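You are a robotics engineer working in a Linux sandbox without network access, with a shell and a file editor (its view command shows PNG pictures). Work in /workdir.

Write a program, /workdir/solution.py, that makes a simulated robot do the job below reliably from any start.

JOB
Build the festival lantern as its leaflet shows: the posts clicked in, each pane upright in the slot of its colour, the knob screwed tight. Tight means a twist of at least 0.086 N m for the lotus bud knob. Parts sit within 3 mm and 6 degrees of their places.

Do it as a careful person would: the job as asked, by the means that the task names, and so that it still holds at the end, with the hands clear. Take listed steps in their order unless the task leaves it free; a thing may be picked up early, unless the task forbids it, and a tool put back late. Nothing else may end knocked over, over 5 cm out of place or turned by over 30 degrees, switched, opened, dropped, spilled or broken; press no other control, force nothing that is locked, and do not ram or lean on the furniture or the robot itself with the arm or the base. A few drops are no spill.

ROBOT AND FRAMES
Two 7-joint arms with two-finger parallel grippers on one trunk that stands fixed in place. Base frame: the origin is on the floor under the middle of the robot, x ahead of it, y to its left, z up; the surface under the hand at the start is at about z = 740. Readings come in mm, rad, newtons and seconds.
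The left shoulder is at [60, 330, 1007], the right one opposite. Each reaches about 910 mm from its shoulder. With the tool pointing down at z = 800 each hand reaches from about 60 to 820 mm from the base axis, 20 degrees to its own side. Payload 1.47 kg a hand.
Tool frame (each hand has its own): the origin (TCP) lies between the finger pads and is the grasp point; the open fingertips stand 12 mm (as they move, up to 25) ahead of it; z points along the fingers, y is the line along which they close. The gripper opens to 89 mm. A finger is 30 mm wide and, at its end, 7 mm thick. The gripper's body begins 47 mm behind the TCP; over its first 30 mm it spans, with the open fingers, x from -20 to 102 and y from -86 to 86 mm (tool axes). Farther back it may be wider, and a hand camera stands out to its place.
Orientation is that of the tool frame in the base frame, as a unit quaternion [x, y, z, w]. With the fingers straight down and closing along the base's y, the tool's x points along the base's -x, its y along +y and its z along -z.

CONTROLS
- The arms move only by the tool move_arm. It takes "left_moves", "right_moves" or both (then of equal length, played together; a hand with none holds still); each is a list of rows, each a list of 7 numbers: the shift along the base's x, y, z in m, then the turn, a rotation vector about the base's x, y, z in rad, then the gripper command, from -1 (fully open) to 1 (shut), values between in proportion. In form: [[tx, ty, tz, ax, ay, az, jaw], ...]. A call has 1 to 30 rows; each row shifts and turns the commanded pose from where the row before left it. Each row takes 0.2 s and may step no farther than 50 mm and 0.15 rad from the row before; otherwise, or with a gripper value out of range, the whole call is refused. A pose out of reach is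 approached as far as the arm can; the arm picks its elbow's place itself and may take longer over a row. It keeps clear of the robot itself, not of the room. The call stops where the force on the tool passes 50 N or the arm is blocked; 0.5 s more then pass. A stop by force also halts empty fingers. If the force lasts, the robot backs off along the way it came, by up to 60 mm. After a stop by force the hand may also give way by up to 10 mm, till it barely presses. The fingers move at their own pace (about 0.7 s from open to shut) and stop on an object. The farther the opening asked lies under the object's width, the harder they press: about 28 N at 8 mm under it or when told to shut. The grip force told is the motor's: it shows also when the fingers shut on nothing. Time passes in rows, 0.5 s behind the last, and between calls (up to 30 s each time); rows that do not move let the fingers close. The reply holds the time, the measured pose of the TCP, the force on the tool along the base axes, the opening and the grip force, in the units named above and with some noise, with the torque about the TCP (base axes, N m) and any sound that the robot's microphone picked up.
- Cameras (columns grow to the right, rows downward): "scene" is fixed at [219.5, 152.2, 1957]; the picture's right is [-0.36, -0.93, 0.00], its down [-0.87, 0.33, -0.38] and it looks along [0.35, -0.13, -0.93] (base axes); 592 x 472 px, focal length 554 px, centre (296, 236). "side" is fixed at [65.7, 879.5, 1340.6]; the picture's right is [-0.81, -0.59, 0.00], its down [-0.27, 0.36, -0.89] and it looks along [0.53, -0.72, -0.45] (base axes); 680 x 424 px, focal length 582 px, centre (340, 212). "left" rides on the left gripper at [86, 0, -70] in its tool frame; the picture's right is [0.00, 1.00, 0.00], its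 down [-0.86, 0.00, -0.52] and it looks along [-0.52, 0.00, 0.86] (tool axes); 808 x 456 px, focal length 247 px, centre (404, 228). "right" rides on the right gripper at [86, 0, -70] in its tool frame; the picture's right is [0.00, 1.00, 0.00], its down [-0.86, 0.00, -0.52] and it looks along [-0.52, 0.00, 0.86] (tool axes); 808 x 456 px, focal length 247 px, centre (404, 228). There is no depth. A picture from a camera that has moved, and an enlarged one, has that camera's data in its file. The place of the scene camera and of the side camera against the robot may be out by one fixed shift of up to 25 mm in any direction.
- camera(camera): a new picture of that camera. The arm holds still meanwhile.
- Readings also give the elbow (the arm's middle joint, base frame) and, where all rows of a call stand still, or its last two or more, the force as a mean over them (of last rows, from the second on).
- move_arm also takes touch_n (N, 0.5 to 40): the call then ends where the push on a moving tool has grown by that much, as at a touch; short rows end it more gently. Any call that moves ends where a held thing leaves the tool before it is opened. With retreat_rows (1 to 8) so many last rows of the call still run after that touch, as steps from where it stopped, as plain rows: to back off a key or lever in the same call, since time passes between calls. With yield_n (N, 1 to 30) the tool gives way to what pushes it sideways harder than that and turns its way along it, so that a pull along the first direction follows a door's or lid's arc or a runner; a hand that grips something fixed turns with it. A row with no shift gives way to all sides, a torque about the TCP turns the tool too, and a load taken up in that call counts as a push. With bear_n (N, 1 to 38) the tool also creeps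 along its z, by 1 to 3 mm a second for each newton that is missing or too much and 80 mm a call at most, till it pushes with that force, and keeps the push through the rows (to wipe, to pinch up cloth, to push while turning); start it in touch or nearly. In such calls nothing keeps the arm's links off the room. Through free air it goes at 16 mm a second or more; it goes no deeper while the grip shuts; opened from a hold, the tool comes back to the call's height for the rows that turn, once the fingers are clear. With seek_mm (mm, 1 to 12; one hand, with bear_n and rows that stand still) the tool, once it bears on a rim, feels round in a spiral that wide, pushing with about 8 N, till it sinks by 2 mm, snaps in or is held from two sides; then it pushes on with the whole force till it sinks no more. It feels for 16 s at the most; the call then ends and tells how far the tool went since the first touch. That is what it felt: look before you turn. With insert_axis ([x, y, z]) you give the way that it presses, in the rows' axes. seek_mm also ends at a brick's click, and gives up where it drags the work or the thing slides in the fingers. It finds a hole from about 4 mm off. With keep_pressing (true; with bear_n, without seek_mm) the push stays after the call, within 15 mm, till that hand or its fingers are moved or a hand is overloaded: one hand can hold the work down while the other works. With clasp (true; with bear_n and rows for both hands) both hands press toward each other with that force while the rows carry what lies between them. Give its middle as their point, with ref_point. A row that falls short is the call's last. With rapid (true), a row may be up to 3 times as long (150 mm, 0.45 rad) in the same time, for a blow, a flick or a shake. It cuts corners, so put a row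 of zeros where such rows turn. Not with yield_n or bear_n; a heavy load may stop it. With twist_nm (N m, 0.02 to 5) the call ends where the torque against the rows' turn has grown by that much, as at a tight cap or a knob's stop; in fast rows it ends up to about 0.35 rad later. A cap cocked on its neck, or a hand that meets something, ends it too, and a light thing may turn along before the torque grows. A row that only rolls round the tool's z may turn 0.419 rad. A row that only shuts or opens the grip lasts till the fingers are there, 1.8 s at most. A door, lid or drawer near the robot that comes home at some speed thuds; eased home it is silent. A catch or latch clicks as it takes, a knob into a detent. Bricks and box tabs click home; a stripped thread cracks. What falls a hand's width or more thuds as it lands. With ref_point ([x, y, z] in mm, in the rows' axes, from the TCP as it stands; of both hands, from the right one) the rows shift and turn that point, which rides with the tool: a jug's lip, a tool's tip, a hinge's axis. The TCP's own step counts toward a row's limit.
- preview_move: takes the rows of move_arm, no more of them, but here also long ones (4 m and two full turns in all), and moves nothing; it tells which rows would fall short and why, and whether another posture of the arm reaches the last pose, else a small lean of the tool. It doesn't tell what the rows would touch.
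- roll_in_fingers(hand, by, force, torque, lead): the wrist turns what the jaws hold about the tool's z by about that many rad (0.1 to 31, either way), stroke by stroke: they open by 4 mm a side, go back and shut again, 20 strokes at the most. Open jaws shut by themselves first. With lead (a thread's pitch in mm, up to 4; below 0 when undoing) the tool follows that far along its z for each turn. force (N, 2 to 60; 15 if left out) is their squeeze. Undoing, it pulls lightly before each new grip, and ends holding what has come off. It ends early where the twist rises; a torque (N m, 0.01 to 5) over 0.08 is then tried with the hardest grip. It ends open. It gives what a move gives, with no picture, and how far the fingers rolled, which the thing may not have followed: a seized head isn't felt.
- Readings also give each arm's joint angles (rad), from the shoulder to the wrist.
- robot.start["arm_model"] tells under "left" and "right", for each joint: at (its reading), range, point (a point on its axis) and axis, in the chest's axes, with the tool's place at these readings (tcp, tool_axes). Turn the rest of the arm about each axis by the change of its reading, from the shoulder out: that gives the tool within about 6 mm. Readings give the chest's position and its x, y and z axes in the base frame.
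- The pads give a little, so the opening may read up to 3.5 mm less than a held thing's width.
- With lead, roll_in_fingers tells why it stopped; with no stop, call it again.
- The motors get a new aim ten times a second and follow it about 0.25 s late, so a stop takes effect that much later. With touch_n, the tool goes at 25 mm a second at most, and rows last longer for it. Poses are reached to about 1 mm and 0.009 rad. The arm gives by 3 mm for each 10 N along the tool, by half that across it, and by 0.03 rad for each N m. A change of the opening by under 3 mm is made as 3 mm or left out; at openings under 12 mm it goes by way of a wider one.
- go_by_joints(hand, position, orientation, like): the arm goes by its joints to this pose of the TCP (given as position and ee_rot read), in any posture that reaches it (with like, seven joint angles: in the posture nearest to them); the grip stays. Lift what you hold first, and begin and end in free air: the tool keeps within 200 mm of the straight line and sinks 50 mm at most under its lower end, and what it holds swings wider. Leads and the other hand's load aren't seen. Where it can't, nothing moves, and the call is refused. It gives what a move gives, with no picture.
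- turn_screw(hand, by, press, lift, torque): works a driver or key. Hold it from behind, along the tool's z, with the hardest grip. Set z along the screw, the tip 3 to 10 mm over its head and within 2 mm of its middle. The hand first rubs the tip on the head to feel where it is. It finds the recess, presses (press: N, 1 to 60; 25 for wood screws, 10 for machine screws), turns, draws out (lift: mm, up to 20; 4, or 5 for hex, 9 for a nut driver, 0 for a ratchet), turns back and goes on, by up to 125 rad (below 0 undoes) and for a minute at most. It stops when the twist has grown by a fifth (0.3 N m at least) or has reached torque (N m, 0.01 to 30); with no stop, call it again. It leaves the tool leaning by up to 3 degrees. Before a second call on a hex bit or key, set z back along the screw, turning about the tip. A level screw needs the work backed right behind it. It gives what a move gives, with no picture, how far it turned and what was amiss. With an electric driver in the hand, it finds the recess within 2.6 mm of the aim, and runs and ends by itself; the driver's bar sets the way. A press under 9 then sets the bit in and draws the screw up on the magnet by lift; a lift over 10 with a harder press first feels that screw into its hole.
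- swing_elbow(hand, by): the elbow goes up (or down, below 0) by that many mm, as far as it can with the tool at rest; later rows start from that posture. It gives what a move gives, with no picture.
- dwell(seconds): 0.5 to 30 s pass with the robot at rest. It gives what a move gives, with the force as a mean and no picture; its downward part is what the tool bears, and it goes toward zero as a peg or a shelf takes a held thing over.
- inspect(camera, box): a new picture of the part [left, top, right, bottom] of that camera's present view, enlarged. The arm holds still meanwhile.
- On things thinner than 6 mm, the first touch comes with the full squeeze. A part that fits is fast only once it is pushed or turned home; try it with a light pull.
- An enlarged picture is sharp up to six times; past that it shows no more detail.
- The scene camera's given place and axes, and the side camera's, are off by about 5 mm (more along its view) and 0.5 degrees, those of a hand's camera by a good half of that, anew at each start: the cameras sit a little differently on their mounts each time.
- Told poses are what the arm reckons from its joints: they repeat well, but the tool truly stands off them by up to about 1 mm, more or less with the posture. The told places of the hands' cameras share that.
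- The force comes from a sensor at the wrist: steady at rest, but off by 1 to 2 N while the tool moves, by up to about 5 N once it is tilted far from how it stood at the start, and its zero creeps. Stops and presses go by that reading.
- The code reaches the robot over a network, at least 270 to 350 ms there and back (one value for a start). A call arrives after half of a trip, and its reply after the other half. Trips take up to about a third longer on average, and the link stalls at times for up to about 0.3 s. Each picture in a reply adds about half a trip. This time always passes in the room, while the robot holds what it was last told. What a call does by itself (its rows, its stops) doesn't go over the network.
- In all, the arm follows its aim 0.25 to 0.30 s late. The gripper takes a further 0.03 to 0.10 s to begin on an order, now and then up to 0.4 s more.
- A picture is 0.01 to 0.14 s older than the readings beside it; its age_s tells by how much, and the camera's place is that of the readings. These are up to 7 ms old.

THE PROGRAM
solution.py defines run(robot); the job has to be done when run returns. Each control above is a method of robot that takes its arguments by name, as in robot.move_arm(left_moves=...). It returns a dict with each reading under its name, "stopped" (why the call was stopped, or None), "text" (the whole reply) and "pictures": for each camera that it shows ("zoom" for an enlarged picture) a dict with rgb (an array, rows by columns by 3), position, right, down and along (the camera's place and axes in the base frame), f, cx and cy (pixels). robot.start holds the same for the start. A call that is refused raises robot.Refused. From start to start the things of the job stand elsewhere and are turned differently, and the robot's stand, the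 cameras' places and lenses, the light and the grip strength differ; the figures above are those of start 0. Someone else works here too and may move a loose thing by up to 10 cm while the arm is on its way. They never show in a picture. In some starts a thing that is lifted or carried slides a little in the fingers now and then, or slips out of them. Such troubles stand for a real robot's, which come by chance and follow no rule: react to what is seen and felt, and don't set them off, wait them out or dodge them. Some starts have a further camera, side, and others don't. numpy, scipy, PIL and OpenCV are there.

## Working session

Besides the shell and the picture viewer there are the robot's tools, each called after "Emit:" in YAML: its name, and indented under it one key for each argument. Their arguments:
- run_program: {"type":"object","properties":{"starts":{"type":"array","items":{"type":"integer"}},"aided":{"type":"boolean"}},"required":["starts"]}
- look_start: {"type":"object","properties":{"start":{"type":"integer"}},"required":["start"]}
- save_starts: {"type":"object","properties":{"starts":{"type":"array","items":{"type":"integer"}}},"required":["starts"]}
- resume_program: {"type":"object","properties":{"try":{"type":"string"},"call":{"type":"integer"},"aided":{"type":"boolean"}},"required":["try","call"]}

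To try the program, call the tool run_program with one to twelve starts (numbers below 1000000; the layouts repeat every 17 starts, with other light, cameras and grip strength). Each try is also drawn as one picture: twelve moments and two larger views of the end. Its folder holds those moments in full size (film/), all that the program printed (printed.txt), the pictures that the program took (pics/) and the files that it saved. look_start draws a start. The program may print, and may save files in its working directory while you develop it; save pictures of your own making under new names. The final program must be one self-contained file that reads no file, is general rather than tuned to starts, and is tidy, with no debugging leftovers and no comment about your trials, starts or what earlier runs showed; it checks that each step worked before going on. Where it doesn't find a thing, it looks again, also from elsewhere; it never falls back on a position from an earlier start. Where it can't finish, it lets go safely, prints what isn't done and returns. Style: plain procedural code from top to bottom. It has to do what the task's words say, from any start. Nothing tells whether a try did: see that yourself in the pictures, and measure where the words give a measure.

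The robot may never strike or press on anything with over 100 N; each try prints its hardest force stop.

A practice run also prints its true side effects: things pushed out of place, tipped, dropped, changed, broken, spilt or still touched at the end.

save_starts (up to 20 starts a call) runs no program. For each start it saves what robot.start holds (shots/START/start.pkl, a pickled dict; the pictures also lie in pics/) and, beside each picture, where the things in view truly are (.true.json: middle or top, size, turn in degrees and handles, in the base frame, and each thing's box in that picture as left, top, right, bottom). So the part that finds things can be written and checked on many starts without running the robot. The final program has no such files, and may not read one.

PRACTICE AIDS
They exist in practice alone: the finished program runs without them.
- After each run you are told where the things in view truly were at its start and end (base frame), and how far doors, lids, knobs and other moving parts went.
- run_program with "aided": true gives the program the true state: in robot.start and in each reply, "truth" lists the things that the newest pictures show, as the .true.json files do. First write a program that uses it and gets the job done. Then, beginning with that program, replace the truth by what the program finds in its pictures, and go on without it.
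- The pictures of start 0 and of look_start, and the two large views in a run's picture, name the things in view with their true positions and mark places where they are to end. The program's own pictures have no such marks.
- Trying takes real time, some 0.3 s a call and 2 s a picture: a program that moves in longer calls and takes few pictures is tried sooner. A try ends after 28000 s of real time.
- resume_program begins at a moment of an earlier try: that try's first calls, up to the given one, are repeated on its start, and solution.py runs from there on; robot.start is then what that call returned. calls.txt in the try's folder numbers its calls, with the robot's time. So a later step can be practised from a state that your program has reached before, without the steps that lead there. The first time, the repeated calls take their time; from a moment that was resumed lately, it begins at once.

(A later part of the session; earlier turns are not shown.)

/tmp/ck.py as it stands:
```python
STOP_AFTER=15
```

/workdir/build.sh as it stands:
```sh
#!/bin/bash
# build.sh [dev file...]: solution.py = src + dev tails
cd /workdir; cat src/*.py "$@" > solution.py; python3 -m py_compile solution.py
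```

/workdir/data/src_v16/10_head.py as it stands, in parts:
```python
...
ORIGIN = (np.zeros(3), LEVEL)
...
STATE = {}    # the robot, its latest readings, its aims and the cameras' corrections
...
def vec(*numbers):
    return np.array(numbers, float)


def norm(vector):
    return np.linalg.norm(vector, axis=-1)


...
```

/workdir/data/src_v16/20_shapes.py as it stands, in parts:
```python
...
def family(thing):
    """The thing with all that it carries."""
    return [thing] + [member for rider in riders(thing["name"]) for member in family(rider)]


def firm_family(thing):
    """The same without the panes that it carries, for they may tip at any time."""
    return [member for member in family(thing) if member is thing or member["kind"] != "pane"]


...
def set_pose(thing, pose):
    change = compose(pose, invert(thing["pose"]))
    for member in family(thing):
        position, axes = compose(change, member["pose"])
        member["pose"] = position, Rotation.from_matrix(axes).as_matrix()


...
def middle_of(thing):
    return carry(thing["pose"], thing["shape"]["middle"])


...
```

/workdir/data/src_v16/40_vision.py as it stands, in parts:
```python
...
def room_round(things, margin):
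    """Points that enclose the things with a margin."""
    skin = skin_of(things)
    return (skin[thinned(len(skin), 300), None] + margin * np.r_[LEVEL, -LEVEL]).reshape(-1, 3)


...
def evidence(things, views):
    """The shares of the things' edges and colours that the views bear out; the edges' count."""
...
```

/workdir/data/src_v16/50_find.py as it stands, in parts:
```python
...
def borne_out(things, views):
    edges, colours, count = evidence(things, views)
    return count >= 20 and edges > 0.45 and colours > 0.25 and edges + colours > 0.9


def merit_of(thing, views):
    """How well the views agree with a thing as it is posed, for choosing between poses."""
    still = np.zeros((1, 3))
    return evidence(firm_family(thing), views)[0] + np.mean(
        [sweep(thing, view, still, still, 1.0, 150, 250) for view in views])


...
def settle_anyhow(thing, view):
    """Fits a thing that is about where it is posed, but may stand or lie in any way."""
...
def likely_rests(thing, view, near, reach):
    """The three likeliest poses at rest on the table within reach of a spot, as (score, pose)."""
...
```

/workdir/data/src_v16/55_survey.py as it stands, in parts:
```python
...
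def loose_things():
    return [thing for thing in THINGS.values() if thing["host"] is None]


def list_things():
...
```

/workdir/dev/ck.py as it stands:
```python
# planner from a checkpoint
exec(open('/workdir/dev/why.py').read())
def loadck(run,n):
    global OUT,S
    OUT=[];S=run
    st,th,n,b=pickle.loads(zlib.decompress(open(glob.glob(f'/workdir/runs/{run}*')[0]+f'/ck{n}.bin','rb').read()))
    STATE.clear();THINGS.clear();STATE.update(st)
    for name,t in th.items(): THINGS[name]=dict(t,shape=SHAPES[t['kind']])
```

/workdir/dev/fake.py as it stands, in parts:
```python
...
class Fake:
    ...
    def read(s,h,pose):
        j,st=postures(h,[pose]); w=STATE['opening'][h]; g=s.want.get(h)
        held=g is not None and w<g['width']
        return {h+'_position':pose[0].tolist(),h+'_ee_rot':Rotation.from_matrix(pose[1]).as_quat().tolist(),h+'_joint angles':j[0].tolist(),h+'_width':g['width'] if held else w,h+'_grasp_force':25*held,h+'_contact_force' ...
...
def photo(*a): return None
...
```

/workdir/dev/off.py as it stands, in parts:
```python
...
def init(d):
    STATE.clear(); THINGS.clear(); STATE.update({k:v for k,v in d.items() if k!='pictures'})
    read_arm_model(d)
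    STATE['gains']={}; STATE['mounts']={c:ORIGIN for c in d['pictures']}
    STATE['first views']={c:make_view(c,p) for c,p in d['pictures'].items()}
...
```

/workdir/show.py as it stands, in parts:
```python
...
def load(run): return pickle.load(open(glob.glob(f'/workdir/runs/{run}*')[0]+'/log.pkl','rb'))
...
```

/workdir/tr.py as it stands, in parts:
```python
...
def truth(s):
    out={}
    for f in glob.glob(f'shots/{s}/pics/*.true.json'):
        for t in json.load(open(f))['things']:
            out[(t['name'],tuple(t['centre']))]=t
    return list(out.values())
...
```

```bash
cd /workdir && ls runs/048_start82/pics | head -30; ls runs/047_start85/pics | head -30; cat dev/off.py; cat dev/log.py | head -120; cat mk.sh; nproc; free -g; df -h . | tail -1
```

```text
000_left.json
000_left.png
000_right.json
000_right.png
000_scene.json
000_scene.png
000_side.json
000_side.png
004_scene.json
004_scene.png
005_zoom.json
005_zoom.png
006_zoom.json
006_zoom.png
007_zoom.json
007_zoom.png
008_zoom.json
008_zoom.png
010_zoom.json
010_zoom.png
011_zoom.json
011_zoom.png
012_zoom.json
012_zoom.png
013_zoom.json
013_zoom.png
015_zoom.json
015_zoom.png
016_side.json
016_side.png
000_left.json
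000_left.png
000_right.json
000_right.png
000_scene.json
000_scene.png
000_side.json
000_side.png
004_scene.json
004_scene.png
005_zoom.json
005_zoom.png
006_zoom.json
006_zoom.png
007_zoom.json
007_zoom.png
008_zoom.json
008_zoom.png
009_zoom.json
009_zoom.png
011_zoom.json
011_zoom.png
012_zoom.json
012_zoom.png
013_zoom.json
013_zoom.png
015_zoom.json
015_zoom.png
016_zoom.json
016_zoom.png
# offline helpers
import glob,pickle,sys,time,json,os
sys.path.insert(0,'/workdir'); os.chdir('/workdir')
exec(''.join(open(f).read() for f in sorted(glob.glob('/workdir/src/*.py'))))
from mont import mont
from tr import truth
np.set_printoptions(suppress=True,precision=2,linewidth=170)
draw_shapes()
def init(d):
    STATE.clear(); THINGS.clear(); STATE.update({k:v for k,v in d.items() if k!='pictures'})
    read_arm_model(d)
    STATE['gains']={}; STATE['mounts']={c:ORIGIN for c in d['pictures']}
    STATE['first views']={c:make_view(c,p) for c,p in d['pictures'].items()}
def overlay(view,things,k=1):
    im=np.clip(view['rgb'][:,:,::-1],0,255).astype(np.uint8).copy()
    if k!=1: im=cv2.resize(im,None,fx=k,fy=k,interpolation=cv2.INTER_CUBIC)
    if not things: return im
    P,n=edges_in_sight(view,things,3000)
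    for q in (project(view,P)+.5)*k-.5: cv2.circle(im,tuple((q*8).round().astype(int).tolist()),5,(255,255,0),-1,cv2.LINE_AA,3)
    return im
class Still:
    """a robot that stands parked; zooms are cut from saved tiles"""
    def __init__(s,d):
        s.start=d; s.d=d
        for t in d['tiles']: t['rgb']=cv2.imdecode(t['rgb'],1)
    def camera(s,camera): return {'pictures':{camera:s.d['pictures'][camera]}}
    def inspect(s,camera,box):
        p=dict(s.d['pictures'][camera]); H,W=p['rgb'].shape[:2]; k=min(W/(box[2]-box[0]),H/(box[3]-box[1]))
        z=dict(p,f=p['f']*k,cx=(p['cx']-box[0])*k,cy=(p['cy']-box[1])*k); size=(round((box[2]-box[0])*k),round((box[3]-box[1])*k)); out=np.zeros((size[1],size[0],3),np.uint8)
        for t in [p]+(s.d['tiles'] if camera=='scene' else []):
            a=z['f']/t['f']; M=np.array([[a,0,z['cx']-.5-a*(t['cx']-.5)],[0,a,z['cy']-.5-a*(t['cy']-.5)]])
            cv2.warpAffine(t['rgb'],M,size,out,cv2.INTER_LINEAR,cv2.BORDER_TRANSPARENT)
        z['rgb']=out; return {'pictures':{'zoom':z}}
import zlib
def snap(run,fid):
    """state just before fit number fid of a run -> views, free, args"""
    d=glob.glob(f'/workdir/runs/{run}*')[0]; f=open(d+'/snaps.bin','rb')
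    while True:
        k,b=pickle.load(f)
        if k>fid: break
        last=b
        if k==fid: break
    st,th,vs,(free,a)=pickle.loads(zlib.decompress(last)); STATE.clear(); STATE.update(st); THINGS.clear()
    for n,t in th.items(): THINGS[n]=dict(t,shape=SHAPES[t['name'].split()[0]])
    for v in vs:
        js=[(abs(int(os.path.basename(j).split('_')[0])-v['call']*1.03),j) for j in glob.glob(d+'/pics/*.json') if (lambda c:abs(c['f']-v['f'])<.06 and norm(vec(*c['position'])-v['told'][0])<.11 and abs(c['cx']-.5-v['centre'][0])<.11)(json.load(open(j)))]
        p=min(js)[1][:-4]+'png'; v['rgb']=cv2.imread(p)[:,:,::-1].astype(np.float32)*STATE['gains'].get(v['camera'],1); v['maps']={}
    return vs,[(THINGS[n],p,w) for n,p,w in free],a
def case(f):
    st,th,vs,name,found=pickle.load(open(f,'rb')); STATE.clear(); STATE.update(st); THINGS.clear()
    for n,t in th.items(): THINGS[n]=dict(t,shape=SHAPES[t['kind'] if t['kind']!='gone' else t['name'].split()[0]])
    for v in vs: v['rgb']=cv2.imdecode(v['rgb'],1).astype(np.float32)*STATE['gains'].get(v['camera'],1); v['maps']={}
    return THINGS[name],vs,found


# ======== dev tail: logging, overlays, checkpoints
import pickle, zlib, base64, time as _time, traceback, os
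np.set_printoptions(suppress=True, precision=1, linewidth=200)
_L = {'f': None, 'd': 0, 'n': 0, 'pic': 0, 'truth': {}, 'brings': 0, 'skip': 0}
CHECKPOINT = globals().get('CHECKPOINT')
def log(*a):
    _L['f'].write(' ' * _L['d'] + ' '.join(str(x) for x in a) + '\n'); _L['f'].flush()
def _nm(x):
    if isinstance(x, dict):
        if 'name' in x: return x['name']
        if 'camera' in x: return 'view:' + x['camera']
        if 'tilt' in x: return f"grip{x['tilt']}/{x['width']}"
        if 'host' in x: return f"@{x['host']}"
        return '{}'
    if isinstance(x, tuple) and len(x) == 2 and isinstance(x[1], np.ndarray) and x[1].shape == (3, 3): return str(x[0])
    if isinstance(x, (list, tuple)): return '[' + ' '.join(_nm(y) for y in x[:6]) + ']'
    if isinstance(x, float): return f'{x:.2f}'
    if callable(x): return x.__name__
    return str(x)[:40]
class Logged:
    def __init__(s, r): s.r = r; s.start = r.start; s.Refused = r.Refused
    def __getattr__(s, name):
        def call(**k):
            try: rep = getattr(s.r, name)(**k)
            except s.r.Refused as e:
                log('REFUSED', name, e); raise
            _L['n'] += 1
            for t in rep.get('truth') or []: _L['truth'][t['name'] + (str(np.round(np.array(t['centre'][:2]) / 25)) if 'post' in t['name'] else '')] = t
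            if name in ('camera', 'inspect'):
                STATE['truth'] = rep.get('truth'); return rep
            h = k.get('hand') or ('left' if 'left_moves' in k else 'right')
            opt = {a: b for a, b in k.items() if not a.endswith('_moves') and a not in ('hand', 'like', 'position', 'orientation')}
            extra = [l for l in rep['text'].split('\n') if not l.startswith(('left_', 'right_', 'time', 'chest', 'truth', 'left joints', 'right joints'))]
            log(f"#{_L['n']} t{rep['time']:.0f} {name if name != 'move_arm' else ''} {h[0]}{len(k.get(h + '_moves', []))}", opt or '', np.array(rep[h + '_position']), 'F', np.array(rep[h + '_contact_force']), 'T', (np.array(rep[h + '_torque']) * 1000).round().astype(int), 'w', rep[h + '_width'], rep[h + '_grasp_force'], rep['stopped'] or '', ' | '.join(extra)[:700])
            return rep
        return call
def _trace(name):
    f = globals()[name]
    def g(*a, **k):
        log('>', name, *[_nm(x) for x in a]); _L['d'] += 1; t0 = _time.process_time()
        try: r = f(*a, **k)
        finally: _L['d'] -= 1
        dt = _time.process_time() - t0
        log('<', name, _nm(r), f'({dt:.0f}s)' if dt > 2 else ''); return r
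    g.__name__ = name; globals()[name] = g
def _overlay(view, things):
    if not things: return np.zeros((9, 9, 3), np.uint8)
    im = np.clip(view['rgb'][:, :, ::-1], 0, 255).astype(np.uint8).copy()
    P, n = edges_in_sight(view, things, 500)
    for q in project(view, P): cv2.circle(im, tuple((q * 8).round().astype(int).tolist()), 6, (255, 255, 0), -1, cv2.LINE_AA, 3)
    return im
def _pose(t):
    p, a = t['pose']; return f"{t['name']} {p} yaw {heading(a[:, 0]) / DEG:.1f} z {a[:2, 2] / DEG}"
_fit = fit
_photo = photo
def photo(*a):
    v = _photo(*a)
    if v: v['call'] = _L['n']
    return v
def _snap(views, extra):
    st = {k: v for k, v in STATE.items() if k not in ('robot', 'first views', 'truth')}
    th = {n: {k: v for k, v in t.items() if k != 'shape'} for n, t in THINGS.items()}
    vs = [{k: x for k, x in v.items() if k not in ('rgb', 'maps')} for v in views]
    with open('snaps.bin', 'ab') as f: pickle.dump((_L['pic'] + 1, zlib.compress(pickle.dumps((st, th, vs, extra)))), f)
def fit(views, free, *a, **k):
    if _L.get('mute'): return _fit(views, free, *a, **k)
    _snap(views, ([(t['name'], p, w) for t, p, w in free], a))
    before = [t['pose'] for t, _, _ in free]; r = _fit(views, free, *a, **k); ids = []
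    for v in views:
        _L['pic'] += 1; ids.append(_L['pic'])
        if v['camera'] in HANDS or _L.get('all'):
            im = _overlay(v, [m for t, _, _ in free for m in family(t)]); cv2.putText(im, f"{_L['pic']} {v['camera']} #{_L['n']}", (5, 20), 0, .7, (0, 255, 255), 2)
            cv2.imwrite(f"f{_L['pic']:04d}.jpg", im, [1, 88])
    for (t, _, _), b in list(zip(free, before))[:2]:
        e = evidence([t], views)
        log('fit', ids, views[0]['camera'], _pose(t), 'moved', t['pose'][0] - b[0], f'{norm(turn_of(t["pose"][1] @ b[1].T)) / DEG:.1f}deg ev {e[0]:.2f} {e[1]:.2f} {e[2]}')
    return r
_sight = sight_base
def sight_base(c):
    _L['mute'] = 1; r = _sight(c); _L['mute'] = 0
    for v, seen, w in r: log('sight', c, _pose({'name': 'base', 'pose': compose(v['told'], seen)}))
    return r
_solve = solve_mounts
def solve_mounts(s):
    r = _solve(s); log('solved', _pose(THINGS['base']))
    for v, seen, w in s: log('  resid', v['camera'], _pose({'name': '', 'pose': compose(compose(v['told'], STATE['mounts'][v['camera']]), seen)}))
    return r
def _save(tag):
    st = {k: v for k, v in STATE.items() if k not in ('robot', 'first views', 'truth')}
    st['first views'] = {c: dict(v, rgb=np.zeros(v['rgb'].shape, np.uint8), maps={}) for c, v in STATE['first views'].items()}
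    th = {n: {k: v for k, v in t.items() if k != 'shape'} for n, t in THINGS.items()}
    open(f"ck{_L['n']}.bin", 'wb').write(zlib.compress(pickle.dumps((st, th, _L['n'], _L['brings'])), 9)); log('CHECKPOINT', _L['n'], tag)
def _step(name):
    f = globals()[name]
    def g(*a, **k):
        if _L['d']: return f(*a, **k)
        if _L['brings'] < _L['skip']:
            _L['brings'] += 1; return True
        _save(name + ' ' + ' '.join(_nm(x) for x in a[:1])); _L['brings'] += 1
        if _L['brings'] > globals().get('STOP_AFTER', 99) or a and _nm(a[0]) == globals().get('STOP_AT'): raise SystemExit
        t0 = STATE['time']; n0 = _L['n']; r = f(*a, **k)
        if not r or name != 'bring' and STATE['time'] - t0 > 260 or name == 'bring' and a[0]['kind'] != 'pane' and STATE['time'] - t0 > (290 if a[0]['kind'] == 'knob' else 130):
            print(name if name != 'bring' else '', *[_nm(x) for x in a[:1]], 'ok' if r else 'FAILED', f"#{n0}-{_L['n']} {STATE['time'] - t0:.0f}s", end='; ')
        return r
    globals()[name] = g
_ps = look_over_lantern
def look_over_lantern():
    _L['mute'] = 1; _ps(); _L['mute'] = 0; r = ''.join(str(round(lean_of(p) / DEG)) for p in of_kind('pane')); tw = twist_of(THINGS['roof']) / DEG if THINGS['roof']['host'] else 0
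    log('LEANS', r, 'twist', tw)
    if r != '000000' or abs(tw) > 2: print('leans', r, f'twist {tw:.1f} #{_L["n"]}', end='; ')
    return True
for _n in 'make_room unwind fetch plan_fetch draw_out pick_up stays_put shove plan_shove survey find_lost calibrate read_colours bring slide_base stand_knob plan_move plan_slide take grasp look_at find_again find travel put look_at_joint watch insert enter straighten put_back lower press screw release stand_free set_panes_upright fit_seated find_seated let_go check_seat take_hold look_over_panes find_fallen find_rolled look_round pass_over plan_passing lay_down join unscrew look_over_lantern loosen square open_lantern drag'.split() + globals().get('MORE', []):
    if _n in globals(): _trace(_n)
for _n in ('survey', 'set_panes_upright', 'bring', 'slide_base', 'set_pane', 'look_over_lantern'): _step(_n)
_run = run; _stock = take_stock; _build = build
def build():
    try: return _build()
    except Exception: print(traceback.format_exc()[-700:]); log(traceback.format_exc()); raise
#!/bin/bash
# mk.sh [RUN CALL] : dev build with logging; with RUN CALL embeds that checkpoint. env STOP=n stops before the n+1th step
cd /workdir; : > /tmp/ck.py
if [ -n "$1" ]; then echo "CHECKPOINT='$(base64 -w0 $(ls -d runs/$1 runs/$1* 2>/dev/null | head -1)/ck$2.bin)'" > /tmp/ck.py; fi
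[ -n "$STOP" ] && echo "STOP_AFTER=$STOP" >> /tmp/ck.py
./build.sh /tmp/ck.py dev/log.py $EXTRA
2
               total        used        free      shared  buff/cache   available
Mem:               3           0           3           0           0           3
Swap:              0           0           0
/dev/vda        252G   16G   66G  19% /
```

```bash
cd /workdir && cat mont.py; python3 - <<'E'
import cv2,numpy as np
ims=[cv2.imread(f'runs/{r}/pics/004_scene.png') for r in ('048_start82','048_start75','047_start85')]
ims.append(cv2.resize(cv2.imread('runs/048_start82/pics/010_zoom.png'),(592,472)))
cv2.imwrite('v/a.png',np.vstack([np.hstack(ims[:2]),np.hstack(ims[2:])]))
E
ls runs/*/pics/004_scene.png | wc -l; ls runs/*/pics/004_scene.png | sed 's/.*start//; s/\/.*//' | sort -n | uniq | tr '\n' ' '; ls shots | tr '\n' ' '; ls data
```

```text
import sys,cv2,numpy as np
def mont(out,ims,cols,w=None):
    ims=[cv2.imread(i) if isinstance(i,str) else i for i in ims]
    if w: ims=[cv2.resize(i,(w,int(i.shape[0]*w/i.shape[1])),interpolation=cv2.INTER_AREA) for i in ims]
    H=max(i.shape[0] for i in ims);W=max(i.shape[1] for i in ims)
    rows=(len(ims)+cols-1)//cols
    M=np.zeros((rows*H,cols*W,3),np.uint8)
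    for k,i in enumerate(ims):
        M[k//cols*H:k//cols*H+i.shape[0],k%cols*W:k%cols*W+i.shape[1]]=i
    cv2.imwrite(out,M)
if __name__=='__main__':
    mont(sys.argv[1],sys.argv[4:],int(sys.argv[2]),int(sys.argv[3]) or None)
53
1 3 11 13 15 16 18 19 21 22 25 30 50 51 52 53 54 55 56 57 58 59 60 61 62 63 64 65 66 67 68 69 70 71 72 73 74 75 76 77 78 79 80 81 82 83 84 85 86 0 1 10 11 12 13 14 15 16 2 3 4 5 6 7 8 9 fallen
layouts.pkl
parked0.pkl
parked1.pkl
parked2.pkl
parked3.pkl
parked4.pkl
parked5.pkl
parked6.pkl
parked7.pkl
parked8.pkl
solution_v14.py
solution_v16.py
src_v14
src_v16
stand
```

View /workdir/v/a.png

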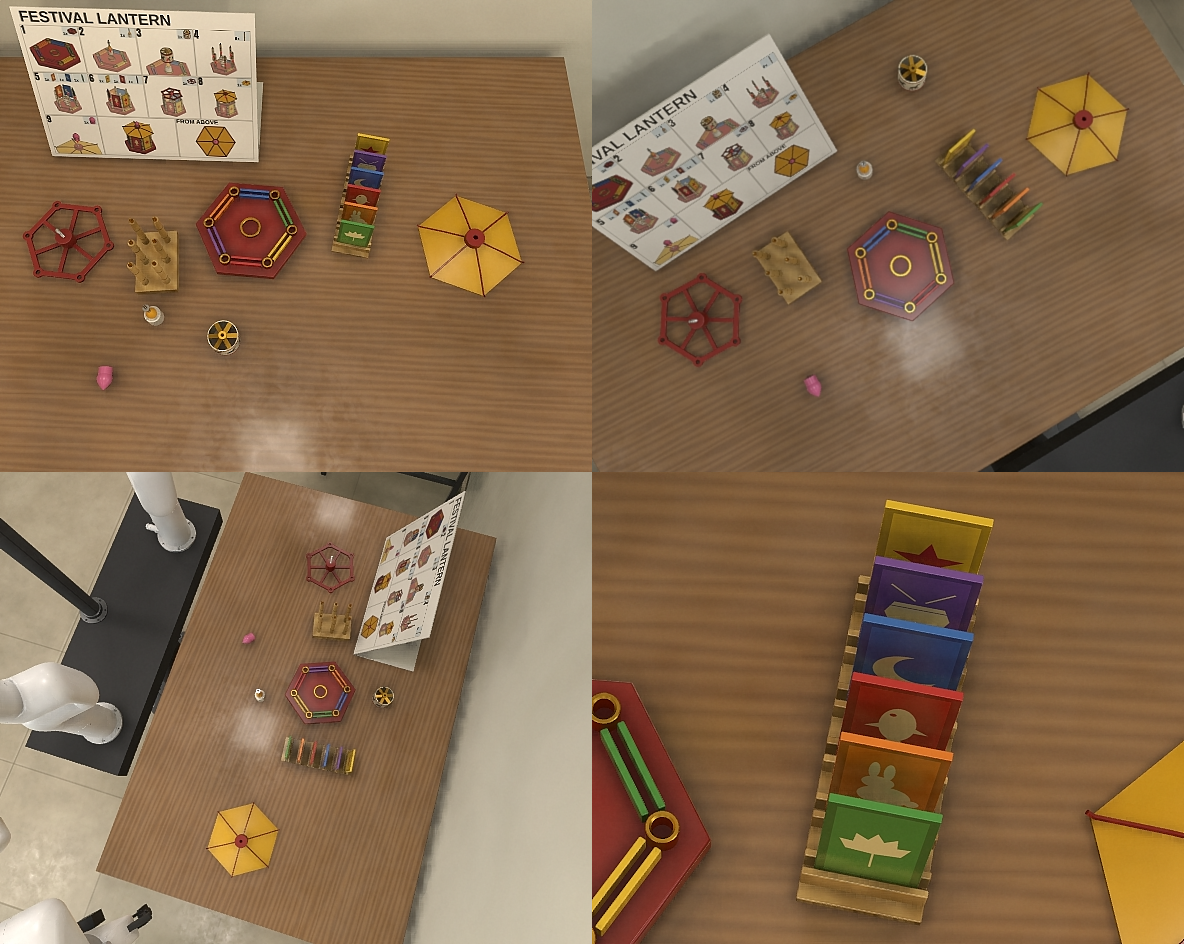

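```bash
cd /workdir && cat tr.py; python3 -c "
from tr import truth
import json
t=truth(14)
for k,v in (t.items() if isinstance(t,dict) else enumerate(t)): print(k,str(v)[:200])
"; grep END runs/048_start85/log.txt | head -9; sed -n 5,40p runs/048_start85/log.txt | grep -v 'drum\|lamp\|knob' | cut -c1-140; cat runs/047_start85/pics/004_scene.json; head -20 runs/047_start85/calls.txt | cut -c1-150; cat src/30_arm.py | head -70
```

```text
import json,glob
def truth(s):
    out={}
    for f in glob.glob(f'shots/{s}/pics/*.true.json'):
        for t in json.load(open(f))['things']:
            out[(t['name'],tuple(t['centre']))]=t
    return list(out.values())
if __name__=='__main__':
  for s in range(17):
    T=truth(s)
    print('--',s)
    for t in sorted(T,key=lambda t:t['name']):
        if 'pane' in t['name'] and t['name'] not in('star pane','lotus pane'): continue
        if 'post' in t['name']: continue
        print('  ',t['name'],t['centre'],t['size'] if s==0 or 'knob' in t['name'] else '',t['yaw'],t['tilt'],t['foot_top_z'],{k:v for k,v in t.items() if k not in('name','centre','size','yaw','tilt','foot_top_z','box')} or '')
    print('   posts',[t['centre'][:2] for t in T if 'post' in t['name']],[t['yaw'] for t in T if 'post' in t['name']][:1])
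0 {'name': 'lantern base', 'centre': [671.0, 50.0, 756.0], 'size': [216.0, 187.0, 32.0], 'yaw': -95.0, 'tilt': 0, 'foot_top_z': [740.0, 772.0], 'box': [273, 235, 381, 313]}
1 {'name': 'lantern lamp', 'centre': [500.0, 223.0, 790.0], 'size': [30.0, 30.0, 100.0], 'yaw': -8.0, 'tilt': 0, 'foot_top_z': [740.0, 840.0], 'box': [405, 191, 424, 229]}
2 {'name': 'shadow drum', 'centre': [458.0, 93.0, 768.0], 'size': [54.0, 54.0, 56.0], 'yaw': -29.0, 'tilt': 0, 'foot_top_z': [740.0, 796.0], 'box': [308, 159, 351, 203]}
3 {'name': 'carp pane', 'centre': [708.0, -158.0, 805.0], 'size': [59.0, 5.0, 118.0], 'yaw': -102.0, 'tilt': 0, 'foot_top_z': [746.0, 864.0], 'box': [175, 294, 245, 341]}
4 {'name': 'star pane', 'centre': [810.0, -180.0, 805.0], 'size': [59.0, 5.0, 118.0], 'yaw': -102.0, 'tilt': 0, 'foot_top_z': [746.0, 864.0], 'box': [189, 326, 250, 373]}
5 {'name': 'lotus pane', 'centre': [639.0, -144.0, 805.0], 'size': [59.0, 5.0, 118.0], 'yaw': -102.0, 'tilt': 0, 'foot_top_z': [746.0, 864.0], 'box': [164, 265, 241, 314]}
6 {'name': 'moon pane', 'centre': [742.0, -166.0, 805.0], 'size': [59.0, 5.0, 118.0], 'yaw': -102.0, 'tilt': 0, 'foot_top_z': [746.0, 864.0], 'box': [180, 305, 246, 353]}
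7 {'name': 'hare pane', 'centre': [673.0, -151.0, 805.0], 'size': [59.0, 5.0, 118.0], 'yaw': -102.0, 'tilt': 0, 'foot_top_z': [746.0, 864.0], 'box': [170, 282, 243, 328]}
8 {'name': 'drum pane', 'centre': [776.0, -173.0, 805.0], 'size': [59.0, 5.0, 118.0], 'yaw': -102.0, 'tilt': 0, 'foot_top_z': [746.0, 864.0], 'box': [185, 316, 249, 363]}
9 {'name': 'top frame', 'centre': [651.0, 404.0, 772.0], 'size': [179.0, 157.0, 64.0], 'yaw': 143.0, 'tilt': 0, 'foot_top_z': [740.0, 804.0], 'box': [458, 232, 544, 296]}
10 {'name': 'lantern roof', 'centre': [643.0, -374.0, 762.0], 'size': [208.0, 180.0, 44.0], 'yaw': 9.0, 'tilt': 0, 'foot_top_z': [740.0, 784.0], 'box': [49, 218, 174, 303]}
11 {'name': 'lantern post', 'centre': [563.0, 243.0, 813.0], 'size': [12.0, 12.0, 136.0], 'yaw': -86.0, 'tilt': 0, 'foot_top_z': [745.0, 881.0], 'box': [421, 233, 434, 283]}
12 {'name': 'lantern post', 'centre': [603.0, 246.0, 813.0], 'size': [12.0, 12.0, 136.0], 'yaw': -86.0, 'tilt': 0, 'foot_top_z': [745.0, 881.0], 'box': [422, 252, 434, 304]}
13 {'name': 'lantern post', 'centre': [643.0, 248.0, 813.0], 'size': [12.0, 12.0, 136.0], 'yaw': -86.0, 'tilt': 0, 'foot_top_z': [745.0, 881.0], 'box': [422, 269, 434, 322]}
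14 {'name': 'lantern post', 'centre': [565.0, 203.0, 813.0], 'size': [12.0, 12.0, 136.0], 'yaw': -86.0, 'tilt': 0, 'foot_top_z': [745.0, 881.0], 'box': [398, 234, 406, 285]}
15 {'name': 'lantern post', 'centre': [605.0, 206.0, 813.0], 'size': [12.0, 12.0, 136.0], 'yaw': -86.0, 'tilt': 0, 'foot_top_z': [745.0, 881.0], 'box': [400, 254, 408, 305]}
END leaflet [723.1 315.1 739.9] yaw 0.9 z [-0.1  0. ] None False None
END base [510.3 -16.5 740. ] yaw 19.5 z [ 0.1 -0.1] None False None
END roof [ 577.4 -526.   740. ] yaw 31.4 z [0. 0.] None False None
END frame [576. 365. 740.] yaw -12.6 z [-0. -0.] None False None
END rack [ 748.2 -232.6  739.9] yaw -85.0 z [0. 0.] None False None
END block [640.6 162.3 740. ] yaw 11.6 z [ 0.1 -0. ] None False None
END drum [510.6 -16.3 796. ] yaw 4.7 z [ 0.  -0.1] lamp False None
END lamp [510.5 -16.4 758. ] yaw 8.4 z [ 0.2 -0.1] base False None
END knob [383.2 256.7 740. ] yaw 62.2 z [ 0. -0.] None False None
 > find_lost [leaflet base roof frame rack block]
  > find leaflet view:scene
   fit [1] scene leaflet [728.7 323.4 739.9] yaw 0.5 z [-0.1  0. ] moved [-1.8 -0.4 -0.1] 0.1deg ev 0.63 0.62 400
  < find True 
  > find base view:scene
   fit [2] scene base [667.9 -47.7 740. ] yaw 22.0 z [0. 0.] moved [-0.3 -0.7  0. ] 0.3deg ev 0.62 0.72 400
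  < find True 
  > find roof view:scene
   fit [3] scene roof [ 577.1 -528.9  740.2] yaw 31.2 z [0.  0.1] moved [2.3 4.  0.2] 0.1deg ev 0.69 0.86 400
  < find True 
  > find frame view:scene
   fit [4] scene frame [577.2 372.7 740.1] yaw -12.8 z [ 0.  -0.1] moved [ 1.5 -8.2  0.1] 0.1deg ev 0.60 0.81 400
  < find True 
  > find rack view:scene
   fit [5] scene rack [ 750.1 -235.2  740. ] yaw -84.8 z [ 0. -0.] moved [-0.  -0.1  0. ] 0.1deg ev 0.58 0.27 400
  < find True 
  > find block view:scene
   fit [6] scene block [641.2 168.3 740.2] yaw 11.8 z [0. 0.] moved [ 0.9 -5.6  0.2] 0.9deg ev 0.61 0.59 333
  < find True 
  < find True (3s)
  < find True (2s)
{"position": [673.6, -325.1, 1914.1], "right": [0.9556, 0.2947, 0.0], "down": [0.2896, -0.9389, -0.1862], "along": [-0.0549, 0.1779, -0.9825], "f": 381.7, "cx": 296.0, "cy": 236.0, "age_s": 0.096}1 4.1 s go_by_joints
2 7.9 s go_by_joints
3 8.2 s camera
4 9.4 s inspect
5 10.8 s inspect
6 11.9 s inspect
7 13.0 s inspect
8 14.5 s inspect
9 15.7 s inspect
10 17.4 s inspect
11 20.2 s inspect
12 22.6 s inspect
13 24.4 s inspect
14 25.5 s inspect
15 33.0 s move_arm
16 33.3 s inspect
17 38.5 s move_arm
18 38.8 s inspect
19 44.1 s move_arm
20 44.4 s inspect
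# ---------------------------------------------------------------- the arms' reach and bulk

def tool_pose(hand):
    return vec(*STATE[hand + "_position"]), Rotation.from_quat(STATE[hand + "_ee_rot"]).as_matrix()


def other_hand(hand):
    return HANDS[1 - HANDS.index(hand)]


def shoulder(hand):
    return STATE["model"][hand]["point"][0]


def read_arm_model(start):
    """Brings the arms' joints from the chest's axes into the base frame."""
    chest = vec(*start["chest position"]), np.array(start["chest axes"], float).T
    STATE["model"] = {}
    for hand in HANDS:
        told = {key: np.array(value, float) for key, value in start["arm_model"][hand].items()}
        STATE["model"][hand] = {
            "at": told["at"], "range": told["range"], "point": carry(chest, told["point"]),
            "axis": unit(told["axis"] @ chest[1].T),
            "tool": compose(chest, (told["tcp"], told["tool_axes"].T))}


def arm_links(hand, joints):
    """For rows of joint angles: the joints' points and axes, the tool's position and axes."""
    model = STATE["model"][hand]
    shift, axes = np.zeros((len(joints), 3)), np.tile(LEVEL, (len(joints), 1, 1))
    points, directions = [], []
    for point, axis, angle in zip(model["point"], model["axis"], (joints - model["at"]).T):
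        points.append(shift + axes @ point)
        directions.append(axes @ axis)
        axes = axes @ turn(np.outer(angle, axis))
        shift = points[-1] - axes @ point
    return (np.stack(points, 1), np.stack(directions, 1),
            shift + axes @ model["tool"][0], axes @ model["tool"][1])


def split_axes(hand, pose):
    """The arm's bearing, the tool's lean as seen along that bearing, and its roll."""
    bearing = heading(pose[0] - 247 * pose[1][:, 2] - shoulder(hand))
    axes = spin(-bearing) @ pose[1]
    lean = align(-UP, axes[:, 2])
    return bearing, turn_of(lean), heading(lean.T @ axes[:, 0])


def postures(hand, poses):
    """Joint angles with the elbow up for each pose, and the strain: over 1 it is out of reach."""
    model, side = STATE["model"][hand], SIDE[hand]
    positions, axes = np.array([p[0] for p in poses]), np.array([p[1] for p in poses])
    rest = []
    for pose in poses:
        bearing, lean, roll = split_axes(hand, pose)
        rest.append([-side * bearing, 0.5, 0, 1.6, 0, max(1.1 + lean[1], 0.3), side * roll])
    joints = np.array(rest)
    for _ in range(16):
        points, directions, position, now = arm_links(hand, joints)
        error = np.c_[(positions - position) / 300, turn_of(axes @ now.transpose(0, 2, 1))]
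        jacobian = np.concatenate([np.cross(directions, position[:, None] - points) / 300,
                                   directions], 2) * vec(1, 1, 0.4, 1, 1, 1, 1)[:, None]
        step = jacobian @ np.linalg.solve(jacobian.transpose(0, 2, 1) @ jacobian
                                          + 0.001 * np.eye(6), error[..., None])
        step = step[..., 0] * vec(1, 1, 0.4, 1, 1, 1, 1)
        joints += step / np.maximum(np.abs(step).max(1, keepdims=True) / 0.4, 1)
        joints[:, 3] = np.maximum(joints[:, 3], 0.45)
    room = np.minimum(joints - model["range"][:, 0], model["range"][:, 1] - joints).min(1)
    stretch = norm(points[:, 4] - points[:, 0])
    across = norm(points[:, 4] - shoulder(other_hand(hand)))
```

```bash
cd /workdir && cat src/10_head.py | sed -n 1,45p; sed -n 1,240p src/20_shapes.py
```

```text
"""Builds the festival lantern in the order of its leaflet.

Lengths are in mm and angles in rad. A pose is a pair (position, axes). Each thing is found by
fitting its known shape to the pictures, and is looked at again before it is taken or joined.
"""
import itertools
import math

import cv2
import numpy as np
from scipy.ndimage import gaussian_filter
from scipy.optimize import least_squares, linear_sum_assignment
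from scipy.spatial import ConvexHull, cKDTree
from scipy.spatial.transform import Rotation

HANDS = ("left", "right")
SIDE = {"left": 1.0, "right": -1.0}
TABLE = 740.0
OPEN = 89.0
DEG = math.pi / 180
UP = np.array([0.0, 0.0, 1.0])
LEVEL = np.eye(3)
ORIGIN = (np.zeros(3), LEVEL)
SITE = np.array([510.0, 0.0, TABLE])   # where both hands reach all round the lantern
TWIST = 0.13   # N m; safely over the 0.086 that counts as tight
HOLDERS = ("base", "rack", "block")
PANE_ORDER = ("orange", "blue", "green", "yellow", "red", "purple")

STATE = {}    # the robot, its latest readings, its aims and the cameras' corrections
THINGS = {}   # every thing on the table by name


# ---------------------------------------------------------------- vectors and poses

def vec(*numbers):
    return np.array(numbers, float)


def norm(vector):
    return np.linalg.norm(vector, axis=-1)


def unit(vector):
    return vector / np.maximum(norm(vector), 1e-9)[..., None]

# ---------------------------------------------------------------- the shapes of the things

# Each colour is a stretch of log(red / green), log(green / blue), from dull to strong.
COLOURS = {
    "lacquer": (0.38, 0.03, 1.1, 0.2), "silk": (0.22, 0.7, 0.33, 1.35),
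    "bamboo": (0.17, 0.5, 0.33, 0.8), "gold": (0.22, 0.85, 0.45, 1.45),
    "flame": (0.3, 0.8, 0.55, 1.3), "pink": (0.5, -0.25, 0.85, -0.4),
    "white": (0.02, 0.04, 0.11, 0.2), "orange": (0.5, 0.7, 0.72, 0.95),
    "blue": (-0.3, -0.3, -0.5, -0.45), "green": (-0.35, 0.55, -0.65, 0.85),
    "yellow": (0.12, 0.9, 0.22, 1.35), "red": (0.85, 0.1, 1.25, 0.25),
    "purple": (0.3, -0.45, 0.5, -0.7), "wood": (0.22, 0.28, 0.3, 0.42),
    "paper": (0.11, 0.22, 0.15, 0.29),
}
COLOUR_NAMES = list(COLOURS) + ["dyed"]
PLATE = 18.0        # the base's top face
POST_RING = 80.0    # the posts' distance from the middle
SLOT_RING = 69.3    # the slots' distance from the middle
SHAPES = {}


def new_shape(kind, fold):
    """A shape looks the same after a turn of 1 / fold about its z; with fold 0, after any."""
    SHAPES[kind] = {"fold": fold, "solids": [], "dots": [], "edges": [], "rods": []}
    return SHAPES[kind]


def ring_of(radius, z, count=6, at=(0, 0), first=0.0):
    angles = first + np.arange(count) * 2 * math.pi / count
    return np.c_[at[0] + radius * np.cos(angles), at[1] + radius * np.sin(angles), [z] * count]


def add_solid(shape, corners, colour):
    """A convex piece: its planes hide what is behind it, its dots are its coloured skin."""
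    hull = ConvexHull(corners)
    shape["solids"].append(np.unique(hull.equations.round(4), axis=0))
    for (a, b, c), plane in zip(corners[hull.simplices], hull.equations):
        a, b, c = min((a, b, c), (b, c, a), (c, a, b), key=lambda t: norm(t[1] - t[2]))
        parts = [int(norm(side) / 2.5) + 1 for side in (b - a, c - b)]
        u, v = grid(*[(np.arange(n) + 0.5) / n for n in parts]).T
        points = a + np.outer(u, b - a) + np.outer(u * v, c - b)
        shape["dots"].append(np.c_[points, np.tile([*plane[:3], COLOUR_NAMES.index(colour)],
                                                   (len(points), 1))])


def add_line(shape, start, end):
    count = int(norm(end - start) / 2) + 1
    points = start + np.outer((np.arange(count) + 0.5) / count, end - start)
    shape["edges"].append(np.c_[points, np.tile(unit(end - start), (count, 1))])


def add_ring(shape, radius, z, at=(0, 0)):
    count = int(radius * 3.5) + 10
    shape["edges"].append(np.c_[ring_of(radius, z, count, at),
                                ring_of(1, 0, count, first=math.pi / 2)])


def add_prism(shape, top, bottom, colour, sides=None):
    """A solid between two like polygons, with the edges of all its sides or of those named."""
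    add_solid(shape, np.r_[top, bottom], colour)
    for k in range(len(top)) if sides is None else sides:
        add_line(shape, top[k - 1], top[k])
        add_line(shape, bottom[k - 1], bottom[k])
        if sides is None:
            add_line(shape, top[k], bottom[k])


def add_box(shape, xs, ys, zs, colour, angle=0.0, sides=None):
    """A box turned about z; its sides 1 and 3 run along x, 0 and 2 along y."""
    faces = [grid(xs, ys, [z])[[0, 2, 3, 1]] @ spin(angle).T for z in zs]
    add_prism(shape, faces[1], faces[0], colour, sides)


def add_round(shape, profile, colour, at=(0, 0), rings=()):
    """A convex turned piece from its (radius, z) pairs; those named in rings show as edges."""
    add_solid(shape, np.vstack([ring_of(r, z, 10, at) for r, z in profile]), colour)
    slopes = [(r1 - r0) / (z1 - z0) for (r0, z0), (r1, z1) in zip(profile, profile[1:])]
    for (r0, z0), (r1, z1), slope in zip(profile, profile[1:], slopes):
        count = int((z1 - z0) / 1.5) + 1
        for t in (np.arange(count) + 0.5) / count:
            shape["rods"].append([*at, z0 + t * (z1 - z0), r0 + t * (r1 - r0), slope])
    for (radius, z), below, above in zip(profile[1:], slopes, slopes[1:]):
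        for slope in np.linspace(below, above, int(radius * abs(above - below) * 2.5) + 2):
            shape["rods"].append([*at, z, radius, slope])
    for k in rings:
        add_ring(shape, *profile[k], at)


def draw_base():
    shape = new_shape("base", 6)
    add_prism(shape, ring_of(107.6, PLATE), ring_of(107.6, 4), "lacquer")
    add_round(shape, [(19.8, PLATE), (19.8, 25.6)], "gold", rings=[1])
    add_ring(shape, 16.2, 25.6)
    for k, corner in enumerate(ring_of(POST_RING, 0)):
        add_round(shape, [(9.6, PLATE), (9.6, 31.6)], "gold", corner[:2], [1])
        add_ring(shape, 7.0, 31.6, corner[:2])
        for near, far in ((-7.4, -3.1), (3.1, 7.4)):
            add_box(shape, (SLOT_RING + near, SLOT_RING + far), (-29.5, 29.5), (PLATE, 29.8),
                    "dyed", (60 * k + 30) * DEG, [0, 2])


def draw_small_parts():
    shape = new_shape("lamp", 0)
    add_round(shape, [(15, 0), (15, 32), (12, 34)], "white", rings=[0, 1])
    add_round(shape, [(9, 34), (10, 42), (6.5, 52), (3, 58)], "flame", rings=[0])
    add_round(shape, [(2.5, 58), (2.5, 94), (0.6, 100)], "white")
    add_round(shape, [(6, 80), (6, 82)], "white", rings=[1])
    shape = new_shape("drum", 0)
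    add_round(shape, [(27, 0), (27, 5.5)], "red", rings=[0, 1])
    add_round(shape, [(27, 5.5), (27, 44.5)], "paper", rings=[1])
    add_round(shape, [(27, 44.5), (27, 48.8)], "red")
    add_round(shape, [(27, 48.8), (27, 50)], "gold", rings=[1])
    add_round(shape, [(7, 50), (7, 56)], "gold", rings=[1])
    add_ring(shape, 3, 56)
    shape = new_shape("post", 0)
    add_round(shape, [(6, 0), (6, 124)], "bamboo", rings=[0, 1])
    add_round(shape, [(3.3, 124), (3.3, 130), (0.9, 136)], "gold", rings=[2])
    for z in (43.5, 46.5, 88.5, 91.5):
        add_ring(shape, 6.1, z)
    shape = new_shape("pane", 2)
    add_box(shape, (-29.5, 29.5), (-2.5, 2.5), (0, 118), "dyed")
    for x, y in grid((-24.6, 24.6), (-2.5, 2.5)):
        add_line(shape, vec(x, y, 16), vec(x, y, 113))
    shape = new_shape("knob", 0)
    add_round(shape, [(12, -0.4), (12, 12.6)], "pink", rings=[0, 1])
    add_round(shape, [(12, 12.6), (13.3, 18.4), (12.2, 26.1), (7.4, 33.1), (1.2, 39.1)], "pink")
    add_ring(shape, 3, 0)


def draw_top():
    shape = new_shape("frame", 6)
    add_round(shape, [(16, 0), (16, 32)], "lacquer", rings=[1])
    add_round(shape, [(3, 32), (3, 64)], "white", rings=[0, 1])
    for k, corner in enumerate(ring_of(POST_RING, 0)):
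        add_round(shape, [(9.5, 0), (9.5, 6)], "lacquer", corner[:2], [1])
        add_ring(shape, 4.3, 6, corner[:2])
        add_box(shape, (64.3, 74.3), (-32, 32), (0, 6), "lacquer", (60 * k + 30) * DEG, [0, 2])
        add_box(shape, (16, 64.3), (-4, 4), (0, 6), "lacquer", (60 * k + 30) * DEG, [1, 3])
    shape = new_shape("roof", 6)
    eaves, crown = ring_of(104, 3), ring_of(18, 29)
    add_solid(shape, np.r_[eaves - 3 * UP, eaves, crown], "silk")
    add_round(shape, [(18, 28), (18, 44)], "lacquer", rings=[1])
    add_ring(shape, 4, 44)
    for k in range(6):
        add_line(shape, eaves[k - 1], eaves[k])
        for aside in (-1.5, 1.5):
            shift = spin(60 * k * DEG) @ vec(0, aside, 1.5)
            add_line(shape, crown[k] + shift, eaves[k] + shift)


def draw_holders():
    add_box(new_shape("block", 2), (-58, 58), (-38, 38), (0, 22), "bamboo")
    shape = new_shape("rack", 2)
    add_box(shape, (-35, 35), (-105, 105), (0, 6), "bamboo")
    for y in grid(span(87.5, 17.5)[::2], (-5.6, 5.6)).sum(1):
        add_box(shape, (-35, 35), (y - 2.2, y + 2.2), (6, 22), "bamboo", sides=[1, 3])
    board = np.array([[0, -212, 4], [0, 212, 4], [159, 212, 256], [159, -212, 256]], float)
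    add_prism(new_shape("leaflet", 1), board, board + vec(3, 0, -2), "white")


def draw_shapes():
    """Draws every shape and packs it into arrays."""
    draw_base()
    draw_small_parts()
    draw_top()
    draw_holders()
    for shape in SHAPES.values():
        most = max(len(planes) for planes in shape["solids"])
        solids = np.array([np.resize(planes, (most, 4)) for planes in shape["solids"]])
        dots = np.vstack(shape["dots"])
        cells = np.c_[dots[:, :3] / 3, dots[:, 3:6]].round()
        dots = dots[np.unique(cells, axis=0, return_index=True)[1]]
        for planes in solids:
            dots = dots[((dots[:, :3] + dots[:, 3:6]) @ planes[:, :3].T + planes[:, 3]).max(1) > 0]
        spacing = max(3, np.ptp(dots[:, :3], axis=0).max() / 50)
        skin = dots[np.unique((dots[:, :3] / spacing).round(), axis=0, return_index=True)[1], :3]
        middle = (skin.min(0) + skin.max(0)) / 2
        shape.update(solids=solids, dots=np.random.default_rng(0).permutation(dots), skin=skin,
                     edges=np.vstack(shape["edges"]), rods=np.reshape(shape["rods"], (-1, 5)),
                     middle=middle, radius=norm(skin - middle).max() + 2,
                     reaches=[norm(np.cross(skin - middle, axis)).max() for axis in LEVEL])


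# ---------------------------------------------------------------- the things

def add_thing(name, kind, pose=ORIGIN, host=None, colour=None):
    """A thing counts as lost till it is seen. Its host is the thing or hand that carries it."""
    THINGS[name] = {"name": name, "kind": kind, "shape": SHAPES[kind], "pose": pose,
                    "host": host, "colour": colour, "lost": True, "failures": [],
                    "station": None, "stations": [], "turned": 0.0}
    return THINGS[name]


def riders(name):
    return [thing for thing in THINGS.values() if thing["host"] == name]


def family(thing):
    """The thing with all that it carries."""
    return [thing] + [member for rider in riders(thing["name"]) for member in family(rider)]


def firm_family(thing):
    """The same without the panes that it carries, for they may tip at any time."""
    return [member for member in family(thing) if member is thing or member["kind"] != "pane"]


def root_of(thing):
    """The thing on the table that carries this one, or the thing itself."""
    return thing if thing["host"] not in THINGS else root_of(THINGS[thing["host"]])


def set_pose(thing, pose):
    change = compose(pose, invert(thing["pose"]))
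    for member in family(thing):
        position, axes = compose(change, member["pose"])
        member["pose"] = position, Rotation.from_matrix(axes).as_matrix()


def known_things(without=()):
    names = [thing["name"] for thing in without]
    return [thing for thing in THINGS.values() if not thing["lost"] and thing["name"] not in names]


def of_kind(kind):
    return [thing for thing in THINGS.values() if thing["kind"] == kind]


def middle_of(thing):
    return carry(thing["pose"], thing["shape"]["middle"])


def skin_of(things):
    return np.vstack([carry(thing["pose"], thing["shape"]["skin"]) for thing in things]
                     + [np.zeros((0, 3))])


def is_upright(pose):
    return pose[1][2, 2] > 0.9
```

```bash
cd /workdir && cat > dev/sv.py <<'E'
# offline replay of the survey's first looks from the pictures of saved runs
exec(open('/workdir/dev/off.py').read())
import os
LF={0:(807,307),1:(942,194),2:(835,289),3:(923,257),4:(952,304),5:(967,237),6:(961,314),7:(933,261),8:(914,358),9:(890,289),10:(935,335),11:(928,360),12:(951,296),13:(944,306),14:(919,258),15:(838,362),16:(936,328)}
def pic(f):
    p=json.load(open(f[:-3]+'json')); p['rgb']=cv2.imread(f)[:,:,::-1].copy(); return p
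RUNS={}
for f in sorted(glob.glob('/workdir/runs/*/pics/004_scene.png')): RUNS[int(f.split('start')[1].split('/')[0])]=os.path.dirname(f)
class Replay:
    def __init__(s,d):
        s.tiles={'scene':[],'side':[]}; s.pics={'scene':pic(d+'/004_scene.png')}
        if os.path.exists(d+'/000_side.png'): s.pics['side']=pic(d+'/000_side.png')
        s.side_parked=False
        for f in sorted(glob.glob(d+'/0[0-2]?_*.png'))[4:]:
            j=json.load(open(f[:-3]+'json'))
            cam=[c for c in s.pics if norm(vec(*j['position'])-s.pics[c]['position'])<1]
            if not cam: break
            if 'zoom' in f: s.tiles[cam[0]].append(pic(f))
            elif 'side' in f: s.pics['side']=pic(f); s.side_parked=True
        for c in s.tiles: s.tiles[c].sort(key=lambda t:t['f'])
    def camera(s,camera): return {'pictures':{camera:s.pics[camera]}}
    def inspect(s,camera,box):
        p=dict(s.pics[camera]); H,W=p['rgb'].shape[:2]; k=min(W/(box[2]-box[0]),H/(box[3]-box[1]))
        z=dict(p,f=p['f']*k,cx=(p['cx']-box[0])*k,cy=(p['cy']-box[1])*k); size=(round((box[2]-box[0])*k),round((box[3]-box[1])*k)); out=np.zeros((size[1],size[0],3),np.uint8)
        for t in [p]+[t for t in s.tiles[camera] if t['f']<1.6*z['f']]:
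            a=z['f']/t['f']; M=np.array([[a,0,z['cx']-.5-a*(t['cx']-.5)],[0,a,z['cy']-.5-a*(t['cy']-.5)]])
            cv2.warpAffine(t['rgb'],M,size,out,cv2.INTER_LINEAR,cv2.BORDER_TRANSPARENT)
        z['rgb']=out; return {'pictures':{'zoom':z}}
PARKED=pickle.load(open('/workdir/data/parked0.pkl','rb'))
def setup(s):
    r=Replay(RUNS[s]); d=dict(PARKED); d['pictures']=dict(r.pics); init(d); STATE['robot']=r; list_things(); return r
def true_spots(s):
    T=truth(s%17); by=lambda w:np.mean([t['centre'][:2] for t in T if w in t['name']] or [[np.nan]*2],axis=0)
    out={'leaflet':vec(*LF[s%17]),'base':by('base'),'roof':by('roof'),'frame':by('frame'),'rack':by('pane'),'block':by('post'),'drum':by('shadow'),'lamp':by('lamp'),'knob':by('knob')}
    return out
E
cat > dev/t30.py <<'E'
exec(open('/workdir/dev/sv.py').read())
i,n=int(sys.argv[1]),int(sys.argv[2]); rows=[]
for s in sorted(RUNS)[i::n]:
    r=setup(s); T=true_spots(s); view=photo('scene')
    for thing in loose_things():
        start=thing['pose']; got=None
        for k,(score,pose) in enumerate(likely_rests(thing,view,ORIGIN[0],2000)):
            if k and thing['kind'] in('drum','lamp','knob') and got: break
            set_pose(thing,pose); close=photo('scene',room_round(family(thing),20))
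            if not close: continue
            _b=borne_out; borne_out=lambda *a:True
            settle_anyhow(thing,close); borne_out=_b
            for m in family(thing): m['lost']=True
            ok=borne_out(family(thing),[close]) or borne_out(firm_family(thing),[close])
            off=norm(middle_of(thing)[:2]-T[thing['kind']])
            rows.append((s,thing['kind'],k,score,merit_of(thing,[close]),evidence(family(thing),[close]),evidence(firm_family(thing),[close]),ok,off,thing['pose']))
            if (ok and score>.3 or off<45) and not got: got=thing['pose']
        set_pose(thing,got or start)
        for m in family(thing): m['lost']=not got
pickle.dump(rows,open(f'/tmp/sv{i}.pkl','wb'))
E
export OMP_NUM_THREADS=1 OPENBLAS_NUM_THREADS=1; time (python3 dev/t30.py 0 2 & python3 dev/t30.py 1 2; wait)
```

```text
real	6m11.663s
user	11m26.689s
sys	0m20.091s
```

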